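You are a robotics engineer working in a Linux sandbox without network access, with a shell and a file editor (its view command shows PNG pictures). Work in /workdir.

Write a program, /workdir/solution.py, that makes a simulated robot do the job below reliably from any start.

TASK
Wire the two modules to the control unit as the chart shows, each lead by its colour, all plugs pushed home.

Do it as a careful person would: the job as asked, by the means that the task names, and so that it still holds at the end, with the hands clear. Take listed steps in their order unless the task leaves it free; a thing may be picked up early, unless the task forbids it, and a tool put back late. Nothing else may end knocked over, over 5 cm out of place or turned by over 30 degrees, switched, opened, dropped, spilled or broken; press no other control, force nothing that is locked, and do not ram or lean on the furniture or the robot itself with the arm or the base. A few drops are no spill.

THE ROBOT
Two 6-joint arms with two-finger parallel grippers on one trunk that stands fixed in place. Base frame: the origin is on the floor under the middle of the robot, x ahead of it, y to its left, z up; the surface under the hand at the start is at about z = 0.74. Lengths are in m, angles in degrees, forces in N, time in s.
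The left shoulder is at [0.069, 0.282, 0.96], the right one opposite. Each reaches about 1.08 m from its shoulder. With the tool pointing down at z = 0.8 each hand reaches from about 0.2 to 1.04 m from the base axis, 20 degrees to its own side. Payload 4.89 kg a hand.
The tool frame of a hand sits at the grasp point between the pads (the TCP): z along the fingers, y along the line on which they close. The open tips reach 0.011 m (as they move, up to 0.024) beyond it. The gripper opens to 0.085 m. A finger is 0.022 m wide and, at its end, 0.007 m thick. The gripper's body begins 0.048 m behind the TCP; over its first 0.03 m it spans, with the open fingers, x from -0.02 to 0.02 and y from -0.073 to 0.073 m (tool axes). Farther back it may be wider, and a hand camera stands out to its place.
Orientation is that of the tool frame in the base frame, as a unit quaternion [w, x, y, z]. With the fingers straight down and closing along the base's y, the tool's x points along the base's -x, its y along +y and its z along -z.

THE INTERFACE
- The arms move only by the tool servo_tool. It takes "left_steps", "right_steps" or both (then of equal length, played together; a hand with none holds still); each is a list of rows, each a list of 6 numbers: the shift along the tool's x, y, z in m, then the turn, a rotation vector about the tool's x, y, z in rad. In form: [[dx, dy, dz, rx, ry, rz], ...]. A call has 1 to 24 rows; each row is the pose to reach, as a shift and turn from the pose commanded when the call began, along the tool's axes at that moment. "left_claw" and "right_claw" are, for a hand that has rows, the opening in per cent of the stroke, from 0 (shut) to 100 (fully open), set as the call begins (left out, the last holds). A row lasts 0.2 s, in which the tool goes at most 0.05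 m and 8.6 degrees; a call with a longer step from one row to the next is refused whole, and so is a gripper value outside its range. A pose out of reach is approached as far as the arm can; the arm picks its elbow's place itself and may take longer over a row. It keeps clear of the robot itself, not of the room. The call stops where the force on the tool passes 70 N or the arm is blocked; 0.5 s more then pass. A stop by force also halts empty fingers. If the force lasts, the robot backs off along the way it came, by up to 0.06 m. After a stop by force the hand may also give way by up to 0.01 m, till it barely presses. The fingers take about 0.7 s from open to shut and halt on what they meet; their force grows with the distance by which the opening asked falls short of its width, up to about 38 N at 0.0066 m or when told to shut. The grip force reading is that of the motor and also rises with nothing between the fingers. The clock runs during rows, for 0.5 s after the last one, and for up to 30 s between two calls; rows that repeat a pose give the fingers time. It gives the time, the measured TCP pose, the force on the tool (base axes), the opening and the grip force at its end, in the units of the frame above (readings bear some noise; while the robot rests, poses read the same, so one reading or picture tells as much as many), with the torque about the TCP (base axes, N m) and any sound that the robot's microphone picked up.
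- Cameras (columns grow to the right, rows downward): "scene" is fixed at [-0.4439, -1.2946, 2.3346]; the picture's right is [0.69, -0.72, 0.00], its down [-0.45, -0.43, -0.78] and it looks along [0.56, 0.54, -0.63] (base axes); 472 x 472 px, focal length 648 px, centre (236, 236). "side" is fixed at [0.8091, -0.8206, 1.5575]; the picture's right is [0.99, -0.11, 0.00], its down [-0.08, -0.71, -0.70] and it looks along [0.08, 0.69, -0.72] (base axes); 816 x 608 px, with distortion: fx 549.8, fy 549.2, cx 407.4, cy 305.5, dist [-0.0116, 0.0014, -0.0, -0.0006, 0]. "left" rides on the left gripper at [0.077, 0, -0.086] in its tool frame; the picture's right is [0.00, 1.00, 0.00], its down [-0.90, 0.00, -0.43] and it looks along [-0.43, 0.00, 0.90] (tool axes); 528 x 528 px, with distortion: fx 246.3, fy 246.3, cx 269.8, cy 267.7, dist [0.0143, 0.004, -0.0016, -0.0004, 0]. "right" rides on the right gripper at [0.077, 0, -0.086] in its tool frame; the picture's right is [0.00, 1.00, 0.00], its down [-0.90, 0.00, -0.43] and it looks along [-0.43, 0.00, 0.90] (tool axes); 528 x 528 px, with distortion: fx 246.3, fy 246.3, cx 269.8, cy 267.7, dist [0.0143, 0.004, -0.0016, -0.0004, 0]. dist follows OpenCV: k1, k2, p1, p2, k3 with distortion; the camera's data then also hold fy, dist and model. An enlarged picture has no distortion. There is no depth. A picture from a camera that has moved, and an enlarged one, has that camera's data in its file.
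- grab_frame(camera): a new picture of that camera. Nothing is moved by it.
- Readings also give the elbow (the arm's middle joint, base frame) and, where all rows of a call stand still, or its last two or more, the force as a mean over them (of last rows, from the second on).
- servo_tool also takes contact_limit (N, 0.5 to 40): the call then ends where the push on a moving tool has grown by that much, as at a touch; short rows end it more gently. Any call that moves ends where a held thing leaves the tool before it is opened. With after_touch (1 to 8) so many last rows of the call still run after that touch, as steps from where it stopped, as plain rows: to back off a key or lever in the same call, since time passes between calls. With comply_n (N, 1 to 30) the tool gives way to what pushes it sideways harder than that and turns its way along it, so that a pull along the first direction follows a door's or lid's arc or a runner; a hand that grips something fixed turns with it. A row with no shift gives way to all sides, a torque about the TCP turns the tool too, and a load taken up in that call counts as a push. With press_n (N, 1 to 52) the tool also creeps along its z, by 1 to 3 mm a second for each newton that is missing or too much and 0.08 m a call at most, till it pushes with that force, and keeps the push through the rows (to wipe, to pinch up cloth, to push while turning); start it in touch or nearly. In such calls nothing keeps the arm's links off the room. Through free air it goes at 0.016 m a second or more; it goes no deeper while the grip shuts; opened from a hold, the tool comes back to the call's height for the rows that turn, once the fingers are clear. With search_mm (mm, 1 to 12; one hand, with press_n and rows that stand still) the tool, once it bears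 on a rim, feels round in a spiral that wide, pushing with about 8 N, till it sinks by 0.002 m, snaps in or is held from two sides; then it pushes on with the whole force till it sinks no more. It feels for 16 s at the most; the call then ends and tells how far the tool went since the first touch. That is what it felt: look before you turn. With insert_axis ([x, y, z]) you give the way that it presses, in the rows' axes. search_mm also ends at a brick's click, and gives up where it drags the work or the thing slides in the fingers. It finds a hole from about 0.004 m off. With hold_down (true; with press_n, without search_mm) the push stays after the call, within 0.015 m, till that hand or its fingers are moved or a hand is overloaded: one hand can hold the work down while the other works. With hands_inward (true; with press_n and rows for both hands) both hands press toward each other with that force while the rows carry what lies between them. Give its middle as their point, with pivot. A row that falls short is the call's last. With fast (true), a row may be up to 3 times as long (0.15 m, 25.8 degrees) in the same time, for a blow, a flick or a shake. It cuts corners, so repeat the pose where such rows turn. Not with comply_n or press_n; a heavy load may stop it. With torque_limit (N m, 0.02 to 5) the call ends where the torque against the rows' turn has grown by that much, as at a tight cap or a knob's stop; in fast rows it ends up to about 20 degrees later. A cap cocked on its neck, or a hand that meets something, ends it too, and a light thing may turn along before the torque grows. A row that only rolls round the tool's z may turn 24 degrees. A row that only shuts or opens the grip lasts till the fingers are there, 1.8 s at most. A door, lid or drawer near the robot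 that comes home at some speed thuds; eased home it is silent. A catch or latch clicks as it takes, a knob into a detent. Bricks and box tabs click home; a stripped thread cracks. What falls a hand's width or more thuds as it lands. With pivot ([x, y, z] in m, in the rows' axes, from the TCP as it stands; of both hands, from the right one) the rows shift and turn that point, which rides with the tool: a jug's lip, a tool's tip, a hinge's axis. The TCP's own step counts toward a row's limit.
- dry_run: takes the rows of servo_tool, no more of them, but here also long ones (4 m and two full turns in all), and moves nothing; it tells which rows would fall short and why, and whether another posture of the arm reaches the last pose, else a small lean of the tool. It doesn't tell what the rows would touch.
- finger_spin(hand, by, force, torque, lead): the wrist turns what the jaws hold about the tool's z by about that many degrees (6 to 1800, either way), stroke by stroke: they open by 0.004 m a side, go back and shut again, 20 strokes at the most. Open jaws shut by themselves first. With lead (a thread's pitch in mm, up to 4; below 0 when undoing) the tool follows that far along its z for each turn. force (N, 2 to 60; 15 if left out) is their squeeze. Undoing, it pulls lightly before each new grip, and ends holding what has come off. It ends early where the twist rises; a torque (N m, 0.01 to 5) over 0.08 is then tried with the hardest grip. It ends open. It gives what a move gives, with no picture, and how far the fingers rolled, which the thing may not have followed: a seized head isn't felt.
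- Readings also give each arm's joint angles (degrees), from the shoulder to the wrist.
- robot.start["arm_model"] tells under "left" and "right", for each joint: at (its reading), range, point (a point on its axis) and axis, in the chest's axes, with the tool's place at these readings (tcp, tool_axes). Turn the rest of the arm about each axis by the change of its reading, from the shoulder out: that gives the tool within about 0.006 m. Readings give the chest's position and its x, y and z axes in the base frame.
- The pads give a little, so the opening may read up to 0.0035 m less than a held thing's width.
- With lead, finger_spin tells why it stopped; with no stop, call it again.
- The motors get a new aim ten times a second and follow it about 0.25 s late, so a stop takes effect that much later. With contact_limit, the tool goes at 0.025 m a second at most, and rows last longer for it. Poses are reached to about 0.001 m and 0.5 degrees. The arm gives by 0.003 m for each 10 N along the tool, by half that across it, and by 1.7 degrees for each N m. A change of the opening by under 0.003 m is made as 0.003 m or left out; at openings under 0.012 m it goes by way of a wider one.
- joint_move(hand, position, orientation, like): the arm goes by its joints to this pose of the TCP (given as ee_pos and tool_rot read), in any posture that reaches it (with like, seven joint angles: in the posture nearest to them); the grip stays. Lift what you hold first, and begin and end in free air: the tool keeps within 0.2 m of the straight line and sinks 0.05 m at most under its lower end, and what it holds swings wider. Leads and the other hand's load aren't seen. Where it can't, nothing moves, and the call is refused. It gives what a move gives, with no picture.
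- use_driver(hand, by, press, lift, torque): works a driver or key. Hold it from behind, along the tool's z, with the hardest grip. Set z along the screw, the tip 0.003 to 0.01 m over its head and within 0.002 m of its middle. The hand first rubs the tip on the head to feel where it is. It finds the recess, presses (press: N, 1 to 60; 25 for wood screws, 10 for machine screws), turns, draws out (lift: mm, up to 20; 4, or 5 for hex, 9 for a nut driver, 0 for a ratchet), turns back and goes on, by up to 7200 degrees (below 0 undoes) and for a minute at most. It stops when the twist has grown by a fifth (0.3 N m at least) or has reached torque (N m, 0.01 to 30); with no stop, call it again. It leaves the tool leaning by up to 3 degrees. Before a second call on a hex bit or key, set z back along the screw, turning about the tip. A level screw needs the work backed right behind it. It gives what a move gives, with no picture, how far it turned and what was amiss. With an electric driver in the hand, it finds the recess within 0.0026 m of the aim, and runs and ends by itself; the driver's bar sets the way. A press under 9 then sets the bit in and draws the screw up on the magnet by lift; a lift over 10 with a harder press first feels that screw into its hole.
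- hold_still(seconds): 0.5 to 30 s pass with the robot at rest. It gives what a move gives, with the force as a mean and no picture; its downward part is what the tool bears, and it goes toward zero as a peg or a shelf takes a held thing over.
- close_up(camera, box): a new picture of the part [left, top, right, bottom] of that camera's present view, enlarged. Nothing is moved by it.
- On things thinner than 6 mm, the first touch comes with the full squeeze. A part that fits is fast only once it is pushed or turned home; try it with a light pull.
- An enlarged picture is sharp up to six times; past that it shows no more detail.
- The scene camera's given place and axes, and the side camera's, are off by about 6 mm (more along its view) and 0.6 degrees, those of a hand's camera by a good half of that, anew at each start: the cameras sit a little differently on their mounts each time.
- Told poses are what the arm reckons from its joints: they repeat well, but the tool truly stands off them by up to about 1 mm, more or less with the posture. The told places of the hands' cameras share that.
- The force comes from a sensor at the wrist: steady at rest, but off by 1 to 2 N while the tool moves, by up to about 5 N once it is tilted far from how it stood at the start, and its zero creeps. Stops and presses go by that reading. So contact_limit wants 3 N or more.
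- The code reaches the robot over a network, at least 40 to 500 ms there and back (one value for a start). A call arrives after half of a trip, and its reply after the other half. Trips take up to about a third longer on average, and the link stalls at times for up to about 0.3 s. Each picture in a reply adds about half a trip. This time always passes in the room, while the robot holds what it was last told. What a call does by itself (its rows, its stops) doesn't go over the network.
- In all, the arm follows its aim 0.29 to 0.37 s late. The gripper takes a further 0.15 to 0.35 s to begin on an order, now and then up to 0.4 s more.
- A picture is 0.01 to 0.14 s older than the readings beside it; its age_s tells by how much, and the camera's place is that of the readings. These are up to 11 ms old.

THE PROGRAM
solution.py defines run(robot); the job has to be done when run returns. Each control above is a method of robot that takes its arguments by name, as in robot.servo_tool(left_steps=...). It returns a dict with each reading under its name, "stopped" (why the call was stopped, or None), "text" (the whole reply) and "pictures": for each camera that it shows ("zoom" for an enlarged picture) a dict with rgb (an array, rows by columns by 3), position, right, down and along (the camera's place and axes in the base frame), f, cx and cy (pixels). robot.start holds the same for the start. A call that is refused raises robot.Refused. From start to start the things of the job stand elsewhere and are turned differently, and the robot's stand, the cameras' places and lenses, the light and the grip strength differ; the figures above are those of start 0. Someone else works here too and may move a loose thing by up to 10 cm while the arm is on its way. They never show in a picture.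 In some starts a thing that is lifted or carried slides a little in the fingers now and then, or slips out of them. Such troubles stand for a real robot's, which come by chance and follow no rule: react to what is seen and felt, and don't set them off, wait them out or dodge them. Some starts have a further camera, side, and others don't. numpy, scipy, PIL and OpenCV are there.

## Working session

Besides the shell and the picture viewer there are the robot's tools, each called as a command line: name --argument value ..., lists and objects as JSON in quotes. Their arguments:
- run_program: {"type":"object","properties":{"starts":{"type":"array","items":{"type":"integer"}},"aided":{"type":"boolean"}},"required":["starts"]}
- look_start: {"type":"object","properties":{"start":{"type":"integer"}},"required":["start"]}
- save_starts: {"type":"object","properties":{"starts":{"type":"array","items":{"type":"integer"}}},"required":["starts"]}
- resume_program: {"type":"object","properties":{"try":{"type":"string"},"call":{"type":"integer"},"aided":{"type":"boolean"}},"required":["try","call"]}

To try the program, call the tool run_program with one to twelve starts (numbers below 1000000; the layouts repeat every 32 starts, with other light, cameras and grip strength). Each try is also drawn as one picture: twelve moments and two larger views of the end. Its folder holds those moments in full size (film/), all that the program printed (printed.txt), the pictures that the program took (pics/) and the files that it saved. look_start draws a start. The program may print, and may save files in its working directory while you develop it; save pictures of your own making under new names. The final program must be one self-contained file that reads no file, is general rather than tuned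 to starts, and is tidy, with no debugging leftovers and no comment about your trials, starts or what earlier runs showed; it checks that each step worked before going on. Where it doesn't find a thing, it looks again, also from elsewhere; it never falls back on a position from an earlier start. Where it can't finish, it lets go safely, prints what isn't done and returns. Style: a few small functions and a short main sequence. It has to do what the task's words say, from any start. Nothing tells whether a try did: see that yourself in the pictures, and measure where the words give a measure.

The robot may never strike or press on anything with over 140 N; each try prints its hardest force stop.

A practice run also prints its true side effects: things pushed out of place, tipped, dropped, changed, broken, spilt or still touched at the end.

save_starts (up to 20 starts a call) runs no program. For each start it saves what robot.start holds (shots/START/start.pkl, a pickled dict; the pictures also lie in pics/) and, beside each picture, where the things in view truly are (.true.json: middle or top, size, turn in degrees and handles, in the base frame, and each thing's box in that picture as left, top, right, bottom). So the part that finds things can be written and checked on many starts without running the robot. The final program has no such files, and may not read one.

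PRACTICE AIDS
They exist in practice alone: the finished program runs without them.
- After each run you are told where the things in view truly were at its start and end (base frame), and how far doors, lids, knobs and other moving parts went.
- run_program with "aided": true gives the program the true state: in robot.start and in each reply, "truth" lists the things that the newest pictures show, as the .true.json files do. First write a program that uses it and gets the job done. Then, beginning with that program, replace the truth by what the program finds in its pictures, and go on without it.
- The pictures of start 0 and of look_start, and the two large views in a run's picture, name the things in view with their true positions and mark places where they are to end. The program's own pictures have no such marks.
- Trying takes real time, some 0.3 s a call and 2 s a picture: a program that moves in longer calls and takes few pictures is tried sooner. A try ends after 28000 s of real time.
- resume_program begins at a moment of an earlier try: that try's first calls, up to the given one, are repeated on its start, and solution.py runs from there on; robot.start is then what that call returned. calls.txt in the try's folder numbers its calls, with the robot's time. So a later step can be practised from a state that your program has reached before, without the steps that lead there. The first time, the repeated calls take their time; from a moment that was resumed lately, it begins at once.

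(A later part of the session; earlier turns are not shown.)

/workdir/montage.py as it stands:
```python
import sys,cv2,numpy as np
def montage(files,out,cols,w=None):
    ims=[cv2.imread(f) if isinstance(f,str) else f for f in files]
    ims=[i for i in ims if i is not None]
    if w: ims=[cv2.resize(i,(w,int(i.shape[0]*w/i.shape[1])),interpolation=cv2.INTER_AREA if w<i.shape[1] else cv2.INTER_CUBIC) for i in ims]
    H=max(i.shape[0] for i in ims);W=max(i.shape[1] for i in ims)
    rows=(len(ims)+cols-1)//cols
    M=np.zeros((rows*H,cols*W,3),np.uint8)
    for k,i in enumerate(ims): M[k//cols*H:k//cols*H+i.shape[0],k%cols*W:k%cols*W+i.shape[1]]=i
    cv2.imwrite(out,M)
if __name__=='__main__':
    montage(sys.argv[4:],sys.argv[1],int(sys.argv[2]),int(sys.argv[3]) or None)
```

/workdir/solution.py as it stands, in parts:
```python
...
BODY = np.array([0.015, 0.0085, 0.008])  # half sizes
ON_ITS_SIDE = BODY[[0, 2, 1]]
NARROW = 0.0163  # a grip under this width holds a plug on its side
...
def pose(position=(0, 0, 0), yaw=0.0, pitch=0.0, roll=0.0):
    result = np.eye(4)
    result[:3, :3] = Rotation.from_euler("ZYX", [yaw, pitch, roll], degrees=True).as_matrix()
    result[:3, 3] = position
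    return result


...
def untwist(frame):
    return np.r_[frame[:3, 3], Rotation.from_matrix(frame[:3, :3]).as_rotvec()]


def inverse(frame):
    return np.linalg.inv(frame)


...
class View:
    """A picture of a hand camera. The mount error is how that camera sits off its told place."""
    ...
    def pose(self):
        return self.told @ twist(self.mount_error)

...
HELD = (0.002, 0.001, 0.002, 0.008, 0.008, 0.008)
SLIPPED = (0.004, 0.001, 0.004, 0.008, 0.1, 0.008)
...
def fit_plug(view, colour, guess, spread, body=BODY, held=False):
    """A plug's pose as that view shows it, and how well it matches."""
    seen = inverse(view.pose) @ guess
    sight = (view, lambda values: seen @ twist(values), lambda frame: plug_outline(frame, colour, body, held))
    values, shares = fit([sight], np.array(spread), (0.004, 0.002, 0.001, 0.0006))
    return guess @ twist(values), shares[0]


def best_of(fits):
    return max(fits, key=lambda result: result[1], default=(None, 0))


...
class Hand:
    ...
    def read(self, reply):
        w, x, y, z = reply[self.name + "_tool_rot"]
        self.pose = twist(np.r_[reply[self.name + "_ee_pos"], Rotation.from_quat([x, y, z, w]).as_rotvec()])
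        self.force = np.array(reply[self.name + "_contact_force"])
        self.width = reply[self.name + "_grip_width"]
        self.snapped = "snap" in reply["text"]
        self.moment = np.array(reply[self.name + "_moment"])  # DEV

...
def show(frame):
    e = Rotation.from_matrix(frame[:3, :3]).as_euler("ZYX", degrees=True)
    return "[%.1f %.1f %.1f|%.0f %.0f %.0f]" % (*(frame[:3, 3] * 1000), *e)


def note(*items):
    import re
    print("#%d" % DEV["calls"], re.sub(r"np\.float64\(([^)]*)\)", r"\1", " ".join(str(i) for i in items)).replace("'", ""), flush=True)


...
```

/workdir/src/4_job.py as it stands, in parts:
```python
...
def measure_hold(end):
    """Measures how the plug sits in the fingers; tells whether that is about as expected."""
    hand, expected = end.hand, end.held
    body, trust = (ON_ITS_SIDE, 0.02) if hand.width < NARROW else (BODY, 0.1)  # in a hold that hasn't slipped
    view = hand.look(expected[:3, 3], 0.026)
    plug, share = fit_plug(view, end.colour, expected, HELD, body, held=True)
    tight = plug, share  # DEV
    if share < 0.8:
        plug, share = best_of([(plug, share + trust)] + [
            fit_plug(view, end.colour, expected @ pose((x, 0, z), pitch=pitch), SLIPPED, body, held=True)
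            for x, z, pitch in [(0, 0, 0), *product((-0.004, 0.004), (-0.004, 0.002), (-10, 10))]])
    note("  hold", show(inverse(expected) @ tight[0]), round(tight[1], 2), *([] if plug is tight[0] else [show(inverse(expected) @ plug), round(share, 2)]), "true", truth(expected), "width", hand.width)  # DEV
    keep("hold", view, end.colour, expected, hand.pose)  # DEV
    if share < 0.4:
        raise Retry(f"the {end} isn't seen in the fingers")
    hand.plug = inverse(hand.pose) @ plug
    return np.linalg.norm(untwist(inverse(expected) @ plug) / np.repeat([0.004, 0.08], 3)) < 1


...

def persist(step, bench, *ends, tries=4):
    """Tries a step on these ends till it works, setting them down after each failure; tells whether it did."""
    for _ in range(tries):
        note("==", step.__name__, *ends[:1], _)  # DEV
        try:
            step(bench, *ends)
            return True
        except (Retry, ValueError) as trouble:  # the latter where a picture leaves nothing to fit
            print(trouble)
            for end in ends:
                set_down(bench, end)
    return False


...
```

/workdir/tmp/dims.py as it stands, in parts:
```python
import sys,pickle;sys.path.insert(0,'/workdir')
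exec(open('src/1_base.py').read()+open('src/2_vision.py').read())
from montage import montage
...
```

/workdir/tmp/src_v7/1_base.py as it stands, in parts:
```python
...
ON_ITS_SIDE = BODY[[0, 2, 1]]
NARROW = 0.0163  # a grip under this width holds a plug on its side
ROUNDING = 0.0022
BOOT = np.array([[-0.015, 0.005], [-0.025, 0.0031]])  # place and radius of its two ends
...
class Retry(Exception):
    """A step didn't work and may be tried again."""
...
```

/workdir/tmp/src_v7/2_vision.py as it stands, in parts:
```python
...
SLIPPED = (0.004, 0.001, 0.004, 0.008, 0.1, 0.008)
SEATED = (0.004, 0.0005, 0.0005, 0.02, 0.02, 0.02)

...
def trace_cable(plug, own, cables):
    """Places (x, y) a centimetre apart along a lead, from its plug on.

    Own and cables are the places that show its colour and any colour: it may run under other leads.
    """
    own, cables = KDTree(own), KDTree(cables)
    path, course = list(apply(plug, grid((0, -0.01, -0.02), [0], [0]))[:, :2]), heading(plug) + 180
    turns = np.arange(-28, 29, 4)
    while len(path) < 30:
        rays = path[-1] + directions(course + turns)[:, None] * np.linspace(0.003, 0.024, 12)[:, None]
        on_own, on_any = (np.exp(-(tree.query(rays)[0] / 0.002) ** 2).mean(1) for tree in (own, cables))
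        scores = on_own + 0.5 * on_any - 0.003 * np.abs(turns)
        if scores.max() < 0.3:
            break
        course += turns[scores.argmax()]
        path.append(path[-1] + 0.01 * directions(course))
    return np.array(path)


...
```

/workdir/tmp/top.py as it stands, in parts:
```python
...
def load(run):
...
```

```bash
cd /workdir && cat tmp/holdall.py | head -60; cat tmp/h2.py | head -40
```

```text
import sys,pickle,glob,re;sys.path.insert(0,'/workdir')
import solution
from solution import *
from multiprocessing import Pool
def V(d): return View(d['lens'],d['error'],d['gripper'])
def err(frame,tr):
    things=[t for t in tr or [] if 'plug' in t['name']]
    if not things: return None
    t=min(things,key=lambda t:np.linalg.norm(t['centre']-frame[:3,3]))
    c=apply(inverse(frame),t['centre'])-[0.0015*('blue' in t['name']),0,0]
    pitch=-np.degrees(np.arcsin(frame[2,0]))
    return np.r_[c*1000,t.get('tilt') or 0,pitch]
def one(f):
    run=f.split('/kept')[0]; n=int(f[-7:-4])
    m=re.search(r'#%d +hold.*width ([\d.]+)'%n,open(run+'/log.txt').read())
    if not m: return None
    w=float(m.group(1))
    (v,colour,expected,hp),tr=pickle.load(open(f,'rb')); view=V(v)
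    body=ON_ITS_SIDE if w<NARROW else BODY
    p,sh=fit_plug(view,colour,expected,HELD,body,held=True)
    if sh>=0.8: return f,colour,w,sh,err(p,tr),None,None,None
    p2,sh2=best_of([fit_plug(view,colour,expected@pose((x,0,z),pitch=pitch),SLIPPED,body,held=True) for x,z,pitch in [(0,0,0),*product((-0.004,0.004),(-0.004,0.002),(-10,10))]])
    return f,colour,w,sh,err(p,tr),sh2,err(p2,tr),show(inverse(p)@p2)
if __name__=='__main__':
    fs=sorted(glob.glob('runs/01[1-9]_*/kept/hold_*.pkl')); print(len(fs))
    with Pool(2) as P: r=[x for x in P.map(one,fs) if x]
    pickle.dump(r,open('tmp/holdall.pkl','wb'))
import sys,pickle;sys.path.insert(0,'/workdir')
from solution import *
data=pickle.load(open('tmp/holds.pkl','rb'))
def fit2(view,colour,guess,tool,spread,reaches=(0.003,0.0015,0.0008,0.0005)):
    seen=inverse(view.pose)@guess
    def outline(frame):
        o=plug_outline(frame,colour); keep=~((np.abs(o[1][:,0])>.9)&(np.abs(o[0][:,0])<0.0145))
        return tuple(c[keep] for c in o)
    values,shares=fit([(view,lambda v:seen@twist(v),outline)],np.array(spread),reaches)
    return guess@twist(values),shares
for s,n,name,colour,v,tool,exp,old in data:
    a,sa=fit2(v,colour,exp,tool,HELD); c,sc=fit2(v,colour,exp,tool,(0.003,0.001,0.002,0.008,0.005,0.008))
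    print(s,n,name.replace(' plug for','').ljust(15),old.ljust(26),show(inverse(exp)@a).ljust(26),round(sa[0],2),show(inverse(exp)@c).ljust(26),round(sc[0],2))
```

```bash
cd /workdir && cat > tmp/hold3.py <<'E'
import sys,pickle,glob,re;sys.path.insert(0,'/workdir')
import solution
from solution import *
from multiprocessing import Pool
def V(d): return View(d['lens'],d['error'],d['gripper'])
ROLLED=(0.002,0.001,0.002,0.15,0.008,0.008)
def one(f):
    run=f.split('/kept')[0]; n=int(f[-7:-4])
    m=re.search(r'#%d +hold.*width ([\d.]+)'%n,open(run+'/log.txt').read())
    if not m: return None
    w=float(m.group(1))
    (v,colour,expected,hp),tr=pickle.load(open(f,'rb')); view=V(v)
    things=[t for t in tr or [] if 'plug' in t['name']]
    if not things: return None
    t=min(things,key=lambda t:np.linalg.norm(t['centre']-expected[:3,3]))
    body=ON_ITS_SIDE if w<NARROW else BODY
    fits=[fit_plug(view,colour,expected,HELD,body,held=True)]
    if fits[0][1]<0.8:
        fits+=[fit_plug(view,colour,expected@pose((x,0,z),pitch=pitch),SLIPPED,body,held=True) for x,z,pitch in [(0,0,0),*product((-0.004,0.004),(-0.004,0.002),(-10,10))]]
    rolled=[fit_plug(view,colour,expected@pose(roll=r),ROLLED,b,held=True) for r in (-7,7) for b in (BODY,ON_ITS_SIDE)] if fits[0][1]<0.6 else []
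    return dict(f=f,colour=colour,w=w,expected=expected,t=t,fits=fits,rolled=rolled)
if __name__=='__main__':
    fs=sorted(f for k in (14,15,17,18,19,24,25,26) for f in glob.glob('runs/0%d_*/kept/hold_*.pkl'%k)); print(len(fs))
    with Pool(2) as P: r=[x for x in P.map(one,fs) if x]
    pickle.dump(r,open('tmp/hold3.pkl','wb')); print(len(r))
E
time OMP_NUM_THREADS=1 timeout 570 python3 tmp/hold3.py
```

```text
766
766
real	2m24.063s
user	4m36.548s
sys	0m0.655s
```

```bash
cd /workdir && cat > tmp/hold4.py <<'E'
import sys,pickle;sys.path.insert(0,'/workdir')
from solution import *
R=pickle.load(open('tmp/hold3.pkl','rb'))
def errs(r,p):
    t=r['t']; c=np.array(t['centre'])-p[:3,0]*0.0015*('blue' in t['name'])
    d=c-p[:3,3]; pitch=-np.degrees(np.arcsin(p[2,0])); tp=t['tilt']-90
    return d,pitch,tp
# sign of tilt
a=np.array([errs(r,best_of(r['fits'])[0])[1:] for r in R]); print('corr',np.corrcoef(a.T)[0,1])
sg=np.sign(np.corrcoef(a.T)[0,1])
def nose(r,p):
    d,pitch,tp=errs(r,p); return 1000*(d[2]-0.025*np.radians(sg*tp-pitch)),1000*(d@p[:3,0]),sg*tp-pitch
def choose(r,trust,ks,kp):
    e=r['expected']; out=[]
    for k,(p,s) in enumerate(r['fits']):
        u=untwist(inverse(e)@p)
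        out.append((p,s+(k==0)*(0.02 if r['w']<NARROW else trust)-ks*1000*np.linalg.norm(u[:3])-kp*np.degrees(np.linalg.norm(u[3:])),s))
    return max(out,key=lambda o:o[1])
for trust,ks,kp in [(0.1,0,0),(0.1,0.01,0),(0.1,0.02,0),(0.05,0.02,0),(0.1,0.03,0),(0.05,0.03,0),(0.1,0.04,0),(0.05,0.04,0),(0,0.04,0),(0.1,0.02,0.005),(0.05,0.02,0.005),(0.05,0.03,0.005),(0.05,0.03,0.01),(0.15,0,0),(0.2,0,0)]:
    E=np.array([nose(r,choose(r,trust,ks,kp)[0]) for r in R]); E[:,0]-=np.median(E[:,0])
    print(trust,ks,kp,'z rms %.2f >1.5:%d >2.5:%d  x>3:%d pitch>5:%d >9:%d'%(E[:,0].std(),(abs(E[:,0])>1.5).sum(),(abs(E[:,0])>2.5).sum(),(abs(E[:,1])>3).sum(),(abs(E[:,2])>5).sum(),(abs(E[:,2])>9).sum()))
for r in R:
    p,_,s=choose(r,0.1,0,0); q,_,s2=choose(r,0.05,0.03,0); e=nose(r,p); e2=nose(r,q)
    if abs(e[0]+0.8)>2.5 or abs(e[1])>4 or abs(e[2])>8 or abs(e2[0]+0.8)>2.5 or abs(e2[1])>4 or abs(e2[2])>8 or s<0.5:
        rr=best_of(r['rolled'])
        print(r['f'][5:].replace('/kept/hold',''),r['colour'],r['w'],np.round(e,1),round(s,2),'|',np.round(e2,1),round(s2,2),'|',*([] if rr[0] is None else [np.round(nose(r,rr[0]),1),round(rr[1],2),show(inverse(r['expected'])@rr[0])[-10:]]))
E
python3 tmp/hold4.py
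```

```text
corr -0.5556137765171232
0.1 0 0 z rms 0.85 >1.5:17 >2.5:5  x>3:28 pitch>5:25 >9:7
0.1 0.01 0 z rms 0.71 >1.5:13 >2.5:4  x>3:29 pitch>5:21 >9:5
0.1 0.02 0 z rms 0.66 >1.5:14 >2.5:5  x>3:27 pitch>5:21 >9:4
0.05 0.02 0 z rms 0.74 >1.5:15 >2.5:4  x>3:22 pitch>5:19 >9:5
0.1 0.03 0 z rms 0.66 >1.5:15 >2.5:5  x>3:28 pitch>5:23 >9:5
0.05 0.03 0 z rms 0.73 >1.5:15 >2.5:5  x>3:25 pitch>5:20 >9:6
0.1 0.04 0 z rms 0.74 >1.5:17 >2.5:7  x>3:28 pitch>5:25 >9:7
0.05 0.04 0 z rms 0.76 >1.5:16 >2.5:7  x>3:23 pitch>5:22 >9:8
0 0.04 0 z rms 0.87 >1.5:19 >2.5:9  x>3:26 pitch>5:25 >9:9
0.1 0.02 0.005 z rms 0.76 >1.5:15 >2.5:5  x>3:31 pitch>5:24 >9:5
0.05 0.02 0.005 z rms 0.61 >1.5:14 >2.5:3  x>3:24 pitch>5:21 >9:5
0.05 0.03 0.005 z rms 0.79 >1.5:17 >2.5:5  x>3:24 pitch>5:23 >9:6
0.05 0.03 0.01 z rms 0.74 >1.5:15 >2.5:4  x>3:24 pitch>5:24 >9:5
0.15 0 0 z rms 0.75 >1.5:16 >2.5:4  x>3:33 pitch>5:25 >9:5
0.2 0 0 z rms 0.59 >1.5:16 >2.5:4  x>3:33 pitch>5:25 >9:3
014_start65_098.pkl red 0.0177 [-2.3  5.  -4.9] 0.4 | [-2.3  5.  -4.9] 0.4 | [-1.7  3.8 -5. ] 0.56 2|0 -0 -6]
014_start65_102.pkl red 0.017 [-1.1  0.3 -0.3] 0.58 | [-1.7  5.7 -6.7] 0.47 | [-1.7  5.8 -6.7] 0.56 4|0 -0 -3]
014_start70_137.pkl red 0.0159 [-1.4  0.3  0.2] 0.69 | [ 0.7 -4.9  8.1] 0.67 | [-1.1 -4.7 12.7] 0.81 0.0|0 0 0]
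014_start70_170.pkl red 0.0168 [-3.6 -3.   6.1] 0.33 | [-3.  -0.3  3. ] 0.39 | [-4.3 -2.4  6.1] 0.31 6|-1 0 -3]
014_start73_114.pkl red 0.0181 [-1.7  1.4 -3.1] 0.31 | [-2.3 -0.7  3.4] 0.39 | [-2.1  2.  -2.8] 0.55 |-0 -0 -7]
014_start79_167.pkl black 0.016 [-1.4 -0.6  0.7] 0.69 | [-2.5 -3.2 11.9] 0.58 | [-1.5 -4.8 12. ] 0.81 |-0 -0 -1]
014_start79_216.pkl orange 0.0176 [-0.8  0.6 -2.3] 0.28 | [-0.8  0.6 -2.3] 0.28 | [-0.5 -0.4 -2. ] 0.42 |-0 -0 -6]
015_start66_200.pkl black 0.0166 [-0.1 -2.4  1.8] 0.39 | [-0.1 -2.4  1.8] 0.39 | [-0.2 -2.2  1.7] 0.5 1|-0 0 -0]
015_start79_134.pkl red 0.0176 [-1.2  2.9 -4.1] 0.44 | [-1.2  2.8 -4.1] 0.44 | [-0.4  0.1 -0.2] 0.62 |-0 -0 -6]
017_start20_148.pkl red 0.0176 [-0.8 -1.3  3. ] 0.47 | [-0.8 -1.3  3. ] 0.47 | [-0.3 -1.9  2.6] 0.57 7|-0 0 -6]
017_start20_225.pkl black 0.016 [-0.6  4.5 -4.8] 0.72 | [-0.6  4.5 -4.8] 0.72 |
017_start24_178.pkl black 0.0168 [-2.4  4.1 -4.4] 0.69 | [-0.4 -1.7  1.1] 0.67 | [ 0.4 -4.4  4.6] 0.58 1.1|0 0 1]
017_start24_180.pkl black 0.0168 [-0.7  4.1 -5.4] 0.53 | [-0.7  4.1 -5.4] 0.53 | [-0.6  4.7 -5.3] 0.5 0.5|0 0 8]
017_start24_186.pkl black 0.0168 [-0.1 -1.3  0.1] 0.47 | [-10.3   3.8   9.9] 0.42 | [-0.   4.5 -7.4] 0.4 |-0 -0 -6]
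018_start19_117.pkl red 0.0175 [-1.6  1.   0.1] 0.42 | [-1.6  1.   0.1] 0.42 | [-0.6 -0.3  0.1] 0.55 6|-0 0 -6]
018_start97_100.pkl red 0.0168 [-0.4 -1.1  1. ] 0.67 | [-7.3  9.8 -0. ] 0.42 | [-0.8 -0.1 -0.3] 0.64 2|-0 0 -0]
019_start106_157.pkl red 0.0179 [-0.8 -0.6  1.3] 0.36 | [-0.8 -0.6  1.3] 0.36 | [-0.4 -1.2  0.9] 0.64 5|-1 0 -7]
024_start30_137.pkl black 0.0168 [-3.4  6.3 -5.8] 0.69 | [-0.6 -1.3  1. ] 0.69 | [ 0.4 -4.1  4.5] 0.61 1.2|0 0 1]
024_start30_139.pkl black 0.0168 [-1.3  6.3 -6.4] 0.44 | [-1.3  6.3 -6.4] 0.44 | [-1.1  6.5 -6.1] 0.43 8|0 -0 -7]
025_start31_139.pkl black 0.0167 [-0.6 -0.1  0.1] 0.44 | [-0.6 -0.1  0.1] 0.44 | [ 1.5 -2.2 -0.1] 0.43 5|-0 0 -4]
026_start32_220.pkl black 0.0172 [-2.7  4.2 -4.6] 0.69 | [-0.9 -1.5  1.3] 0.67 | [-0.3 -3.3  3.8] 0.58 3|-0 0 -0]
026_start32_222.pkl black 0.0172 [-1.5  4.3 -5.2] 0.61 | [-1.5  4.3 -5.2] 0.61 |
026_start32_226.pkl black 0.0168 [-1.5  6.1 -6.4] 0.47 | [-1.6  6.7 -7.1] 0.56 | [-1.5  6.1 -6.4] 0.53 7|-0 0 -1]
026_start32_232.pkl black 0.0168 [  0.6   5.9 -10.4] 0.33 | [  0.6   5.9 -10.4] 0.33 | [ -0.6   7.6 -10.5] 0.43 0|-1 0 -7]
026_start34_223.pkl black 0.0172 [ 11.9  -2.  -18.5] 0.5 | [ 5.9 -1.  -9.6] 0.47 | [-0.5 -0.5  0.8] 0.39 8|-0 0 -0]
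026_start34_227.pkl black 0.0172 [ 10.6  -1.7 -16.8] 0.5 | [-0.  -1.3  0.9] 0.39 | [ 0.3 -1.7  1. ] 0.42 5|-0 0 -0]
026_start51_207.pkl black 0.0192 [ -6.7  15.4 -15.3] 0.31 | [-7.1  8.3 -3.1] 0.19 | [-2.   2.3 -3.2] 0.64 8|-1 0 25]
026_start52_138.pkl red 0.0179 [-2.2 -5.5 20.2] 0.44 | [-0.9  1.  -2.8] 0.33 | [-0.7 -0.7  0.4] 0.57 8|-1 0 -7]
026_start52_140.pkl red 0.0179 [ 2.4 -7.5 11.7] 0.53 | [ 2.4 -7.5 11.7] 0.53 | [ 2.9 -8.4 20.2] 0.52 |0 -0 -10]
026_start52_142.pkl red 0.0179 [ 0.9 -7.5 12. ] 0.56 | [ 0.9 -7.5 12. ] 0.56 | [ 0.7 -7.1 12. ] 0.62 .2|1 0 -6]
026_start60_131.pkl red 0.0176 [-0.7 -1.7  3.8] 0.44 | [-0.1 -1.4  1. ] 0.44 | [-0.9  0.1 -0. ] 0.6 |-0 -0 -6]
026_start95_255.pkl black 0.0167 [-0.  -4.2  3.8] 0.64 | [-0.  -4.2  3.8] 0.64 |
```

```bash
cd /workdir && cat >> tmp/hold4.py <<'E'
print('----')
def choose2(r,trust,ks,wide):
    e=r['expected']; out=[]
    for k,(p,s) in enumerate(r['fits']+(r['rolled'][::2] if r['w']>wide else [])):
        u=untwist(inverse(e)@p)
        out.append((p,s+(k==0)*(0.02 if r['w']<NARROW else trust)-ks*1000*np.linalg.norm(u[:3]),s,k))
    return max(out,key=lambda o:o[1])
for trust,ks,wide in [(0.1,0.02,1),(0.1,0.02,0.0174),(0.1,0.015,0.0174),(0.1,0.01,0.0174),(0.07,0.015,0.0174),(0.05,0.02,0.0174),(0.1,0.015,0.0163),(0.1,0.015,0)]:
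    C=[choose2(r,trust,ks,wide) for r in R]
    E=np.array([nose(r,c[0]) for r,c in zip(R,C)]); E[:,0]-=np.median(E[:,0])
    print(trust,ks,wide,'z rms %.2f >1.5:%d >2.5:%d  x>3:%d pitch>5:%d >9:%d'%(E[:,0].std(),(abs(E[:,0])>1.5).sum(),(abs(E[:,0])>2.5).sum(),(abs(E[:,1])>3).sum(),(abs(E[:,2])>5).sum(),(abs(E[:,2])>9).sum()),'rolled',sum(c[3]>9 for c in C),'low',[(r['f'][5:].replace('/kept/hold','')[:-4],round(c[1],2)) for r,c in zip(R,C) if c[1]<0.45] if ks==0.015 and trust==0.1 and wide==0.0174 else '')
E
python3 tmp/hold4.py | sed -n '/----/,$p'
```

```text
----
0.1 0.02 1 z rms 0.66 >1.5:14 >2.5:5  x>3:27 pitch>5:21 >9:4 rolled 0 low 
0.1 0.02 0.0174 z rms 0.62 >1.5:14 >2.5:4  x>3:26 pitch>5:22 >9:4 rolled 14 low 
0.1 0.015 0.0174 z rms 0.68 >1.5:13 >2.5:3  x>3:25 pitch>5:21 >9:4 rolled 14 low [('014_start70_170', np.float64(0.39)), ('014_start79_216', np.float64(0.37)), ('017_start24_186', np.float64(0.38)), ('026_start32_232', np.float64(0.43))]
0.1 0.01 0.0174 z rms 0.68 >1.5:13 >2.5:3  x>3:26 pitch>5:20 >9:4 rolled 14 low 
0.07 0.015 0.0174 z rms 0.79 >1.5:15 >2.5:4  x>3:22 pitch>5:22 >9:5 rolled 15 low 
0.05 0.02 0.0174 z rms 0.70 >1.5:15 >2.5:3  x>3:20 pitch>5:20 >9:5 rolled 16 low 
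0.1 0.015 0.0163 z rms 0.68 >1.5:13 >2.5:3  x>3:25 pitch>5:21 >9:4 rolled 15 low 
0.1 0.015 0 z rms 0.67 >1.5:12 >2.5:3  x>3:26 pitch>5:22 >9:6 rolled 17 low 
```

```bash
cd /workdir && python3 - <<'E'
s=open('src/4_job.py').read()
old=s[s.index("    if share < 0.8:\n        plug, share = best_of([(plug, share + trust)]"):s.index('    note("  hold"')]
new='''    if share < 0.8:
        slips = [(pose((x, 0, z), pitch=pitch), SLIPPED)
                 for x, z, pitch in [(0, 0, 0), *product((-0.004, 0.004), (-0.004, 0.002), (-10, 10))]]
        slips += [(pose(roll=roll), ROLLED) for roll in (-7, 7) if hand.width > WIDE]
        fits = [fit_plug(view, end.colour, expected @ slip, spread, body, held=True) for slip, spread in slips]
        plug, share = best_of((plug, share - 20 * np.linalg.norm(plug[:3, 3] - expected[:3, 3]))
                              for plug, share in [(plug, share + trust)] + fits)
'''
s=s.replace(old,new).replace("    if share < 0.4:\n        raise Retry(f\"the {end} isn't seen in the fingers\")","    if share < 0.37:\n        raise Retry(f\"the {end} isn't seen in the fingers\")")
open('src/4_job.py','w').write(s)
s=open('src/1_base.py').read()
s=s.replace("NARROW = 0.0163  # a grip under this width holds a plug on its side\n","NARROW, WIDE = 0.0163, 0.0174  # a narrower grip holds a plug on its side, a wider one holds it askew\n")
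open('src/1_base.py','w').write(s)
s=open('src/2_vision.py').read()
s=s.replace("SEATED = (0.004, 0.0005,","ROLLED = (0.002, 0.001, 0.002, 0.15, 0.008, 0.008)\nSEATED = (0.004, 0.0005,")
open('src/2_vision.py','w').write(s)
E
python3 build.py; ls runs/026_start52/kept | grep draw; cat tmp/drawkept.py | head -40; python3 - <<'E'
import sys;sys.path.insert(0,'/workdir')
from montage import montage
import cv2,glob
ims=[]
for f in sorted(glob.glob('/workdir/runs/026_start52/calls/*.jpg')):
    k=int(f[-7:-4])
    if 158<=k<=184:
        im=cv2.resize(cv2.imread(f),(330,330)); cv2.putText(im,str(k),(5,16),0,0.6,(0,255,255),2); ims.append(im)
montage(ims,'/workdir/tmp/m.png',5,330)
E
```

```text
draw_167.pkl
draw_171.pkl
draw_175.pkl
draw_450.pkl
draw_452.pkl
draw_459.pkl
draw_475.pkl
draw_490.pkl
draw_505.pkl
import sys,pickle;sys.path.insert(0,'/workdir');sys.path.insert(0,'/workdir/tmp')
from solution import *
from montage import montage
def test(f,name,homes):
    (v,colour,p,boxes,edge),tr=pickle.load(open(f,'rb')); v=View(v['lens'],v['error'],v['gripper'])
    b=Bench.__new__(Bench); b.boxes=boxes; b.edge=edge; b.leads=[]
    for c,l,r in CHART:
        ends=End(c,LEFT,*l),End(c,RIGHT,*r); ends[0].other,ends[1].other=ends[1],ends[0]; b.leads.append(ends)
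    b.ends=[e for l in b.leads for e in l]
    for e,h in zip(b.ends,homes): e.home=h=='1'
    end=[e for e in b.ends if str(e)==name][0]; end.pose=p
    path,obs=map_cables(b,end,v); plans=plan_draws(b,end,path,obs); print(len(path),len(obs),len(plans))
    im=np.ascontiguousarray(cv2.resize(v.rgb.astype(np.uint8),None,fx=2,fy=2)[...,::-1])
    def P(p): return tuple(int(a) for a in 2*v.pixels(np.array([*p[:2],0.746])))
    for o in obs: cv2.circle(im,P(o),0,(255,0,255),-1)
    for p in path: cv2.circle(im,P(p),2,(0,255,0),-1)
    for cable,shift,ps in plans[:1]:
        cv2.arrowedLine(im,P(cable[:2,3]),P(cable[:2,3]+shift),(0,255,255),2); cv2.circle(im,P(end.pose[:2,3]+ps),12,(0,255,255),2)
    return im[:760]
montage([test(*eval(a)) for a in sys.argv[1:]],'/workdir/tmp/m.png',2,900)
```

View /workdir/tmp/m.png

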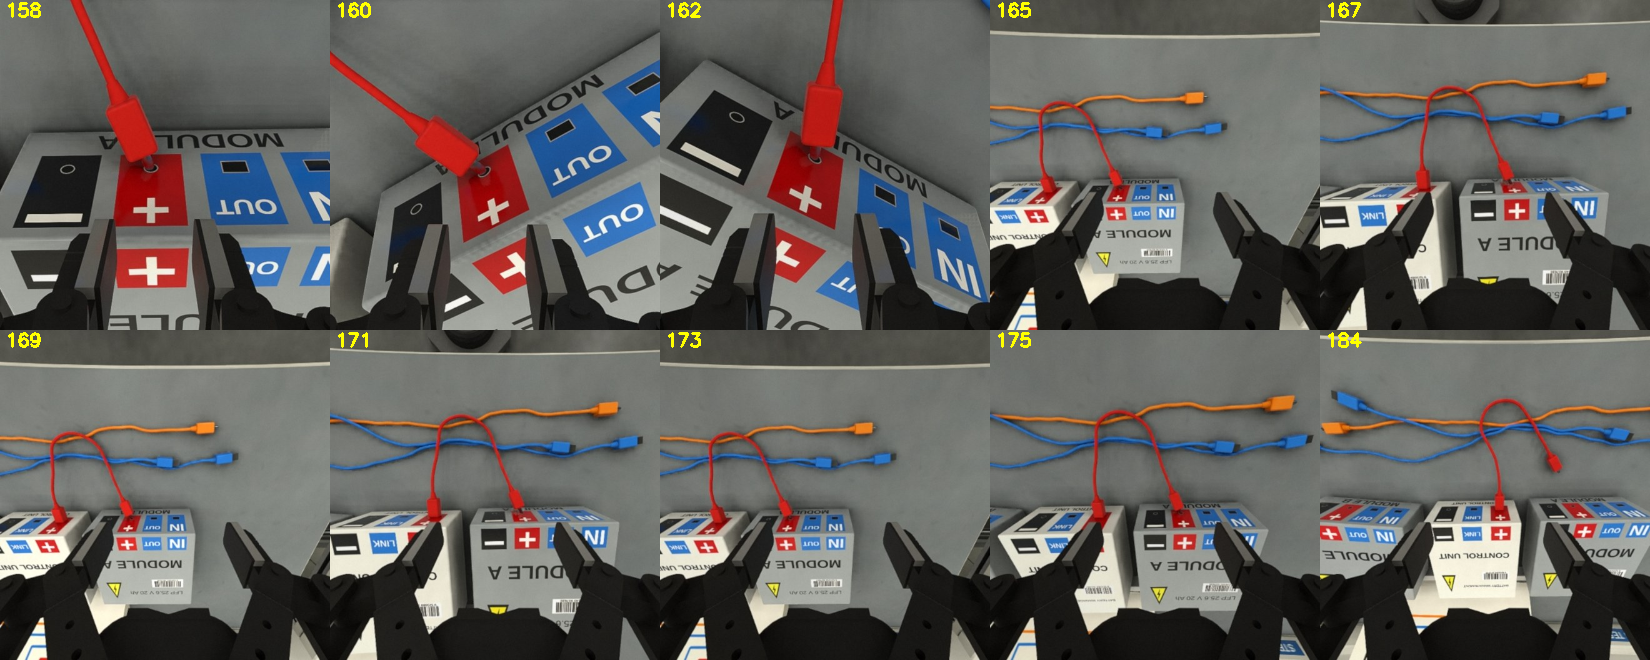

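```bash
cd /workdir && python3 tmp/drawkept.py "('runs/026_start52/kept/draw_167.pkl','red plug for A +','0100000000')" "('runs/026_start52/kept/draw_175.pkl','red plug for A +','0100000000')"; python3 -c "
import cv2;im=cv2.imread('/workdir/tmp/m.png');cv2.imwrite('/workdir/tmp/m.png',cv2.resize(im,None,fx=.7,fy=.7,interpolation=cv2.INTER_AREA))"
```

```text
3 7507 0
30 6427 833
```

View /workdir/tmp/m.png

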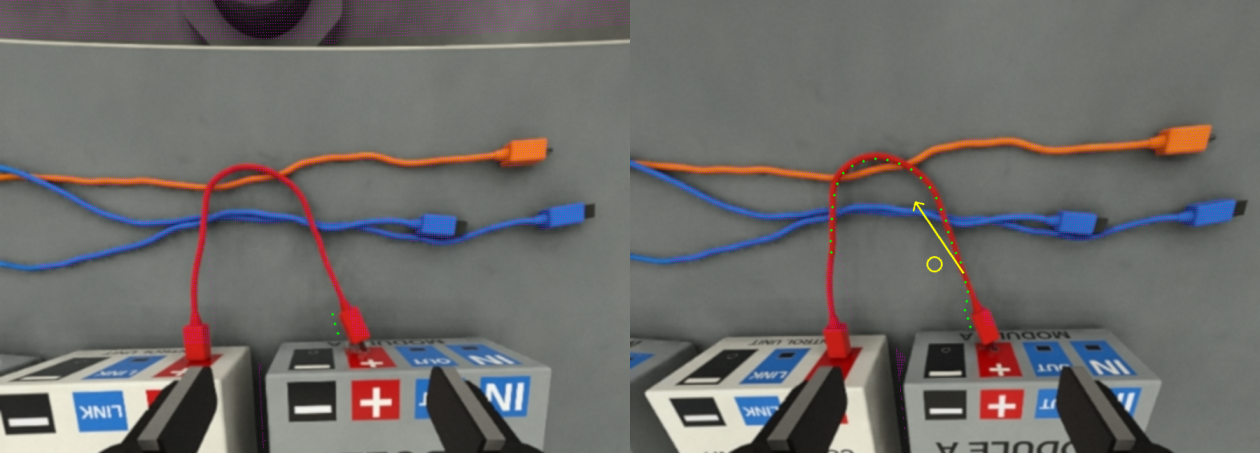

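```bash
cd /workdir && python3 - <<'E'
s=open('src/2_vision.py').read()
old="""    turns = np.arange(-28, 29, 4)
"""
new="""    gap, nearest = own.query(path[-1])
    if 0.005 < gap < 0.025:  # a plug that hangs above the bench appears shifted
        path = list(np.add(path, own.data[nearest] - path[-1]))
    turns = np.arange(-28, 29, 4)
"""
assert old in s
open('src/2_vision.py','w').write(s.replace(old,new))
s=open('src/4_job.py').read()
s=s.replace("def persist(step, bench, *ends, tries=4):","def persist(step, bench, *ends, tries=5):")
open('src/4_job.py','w').write(s)
E
python3 build.py; python3 tmp/drawkept.py "('runs/026_start52/kept/draw_167.pkl','red plug for A +','0100000000')" "('runs/026_start52/kept/draw_171.pkl','red plug for A +','0100000000')"; python3 -m pyflakes solution.py 2>&1 | head
```

```text
30 7134 833
30 7147 833
python3.13: No module named pyflakes
```

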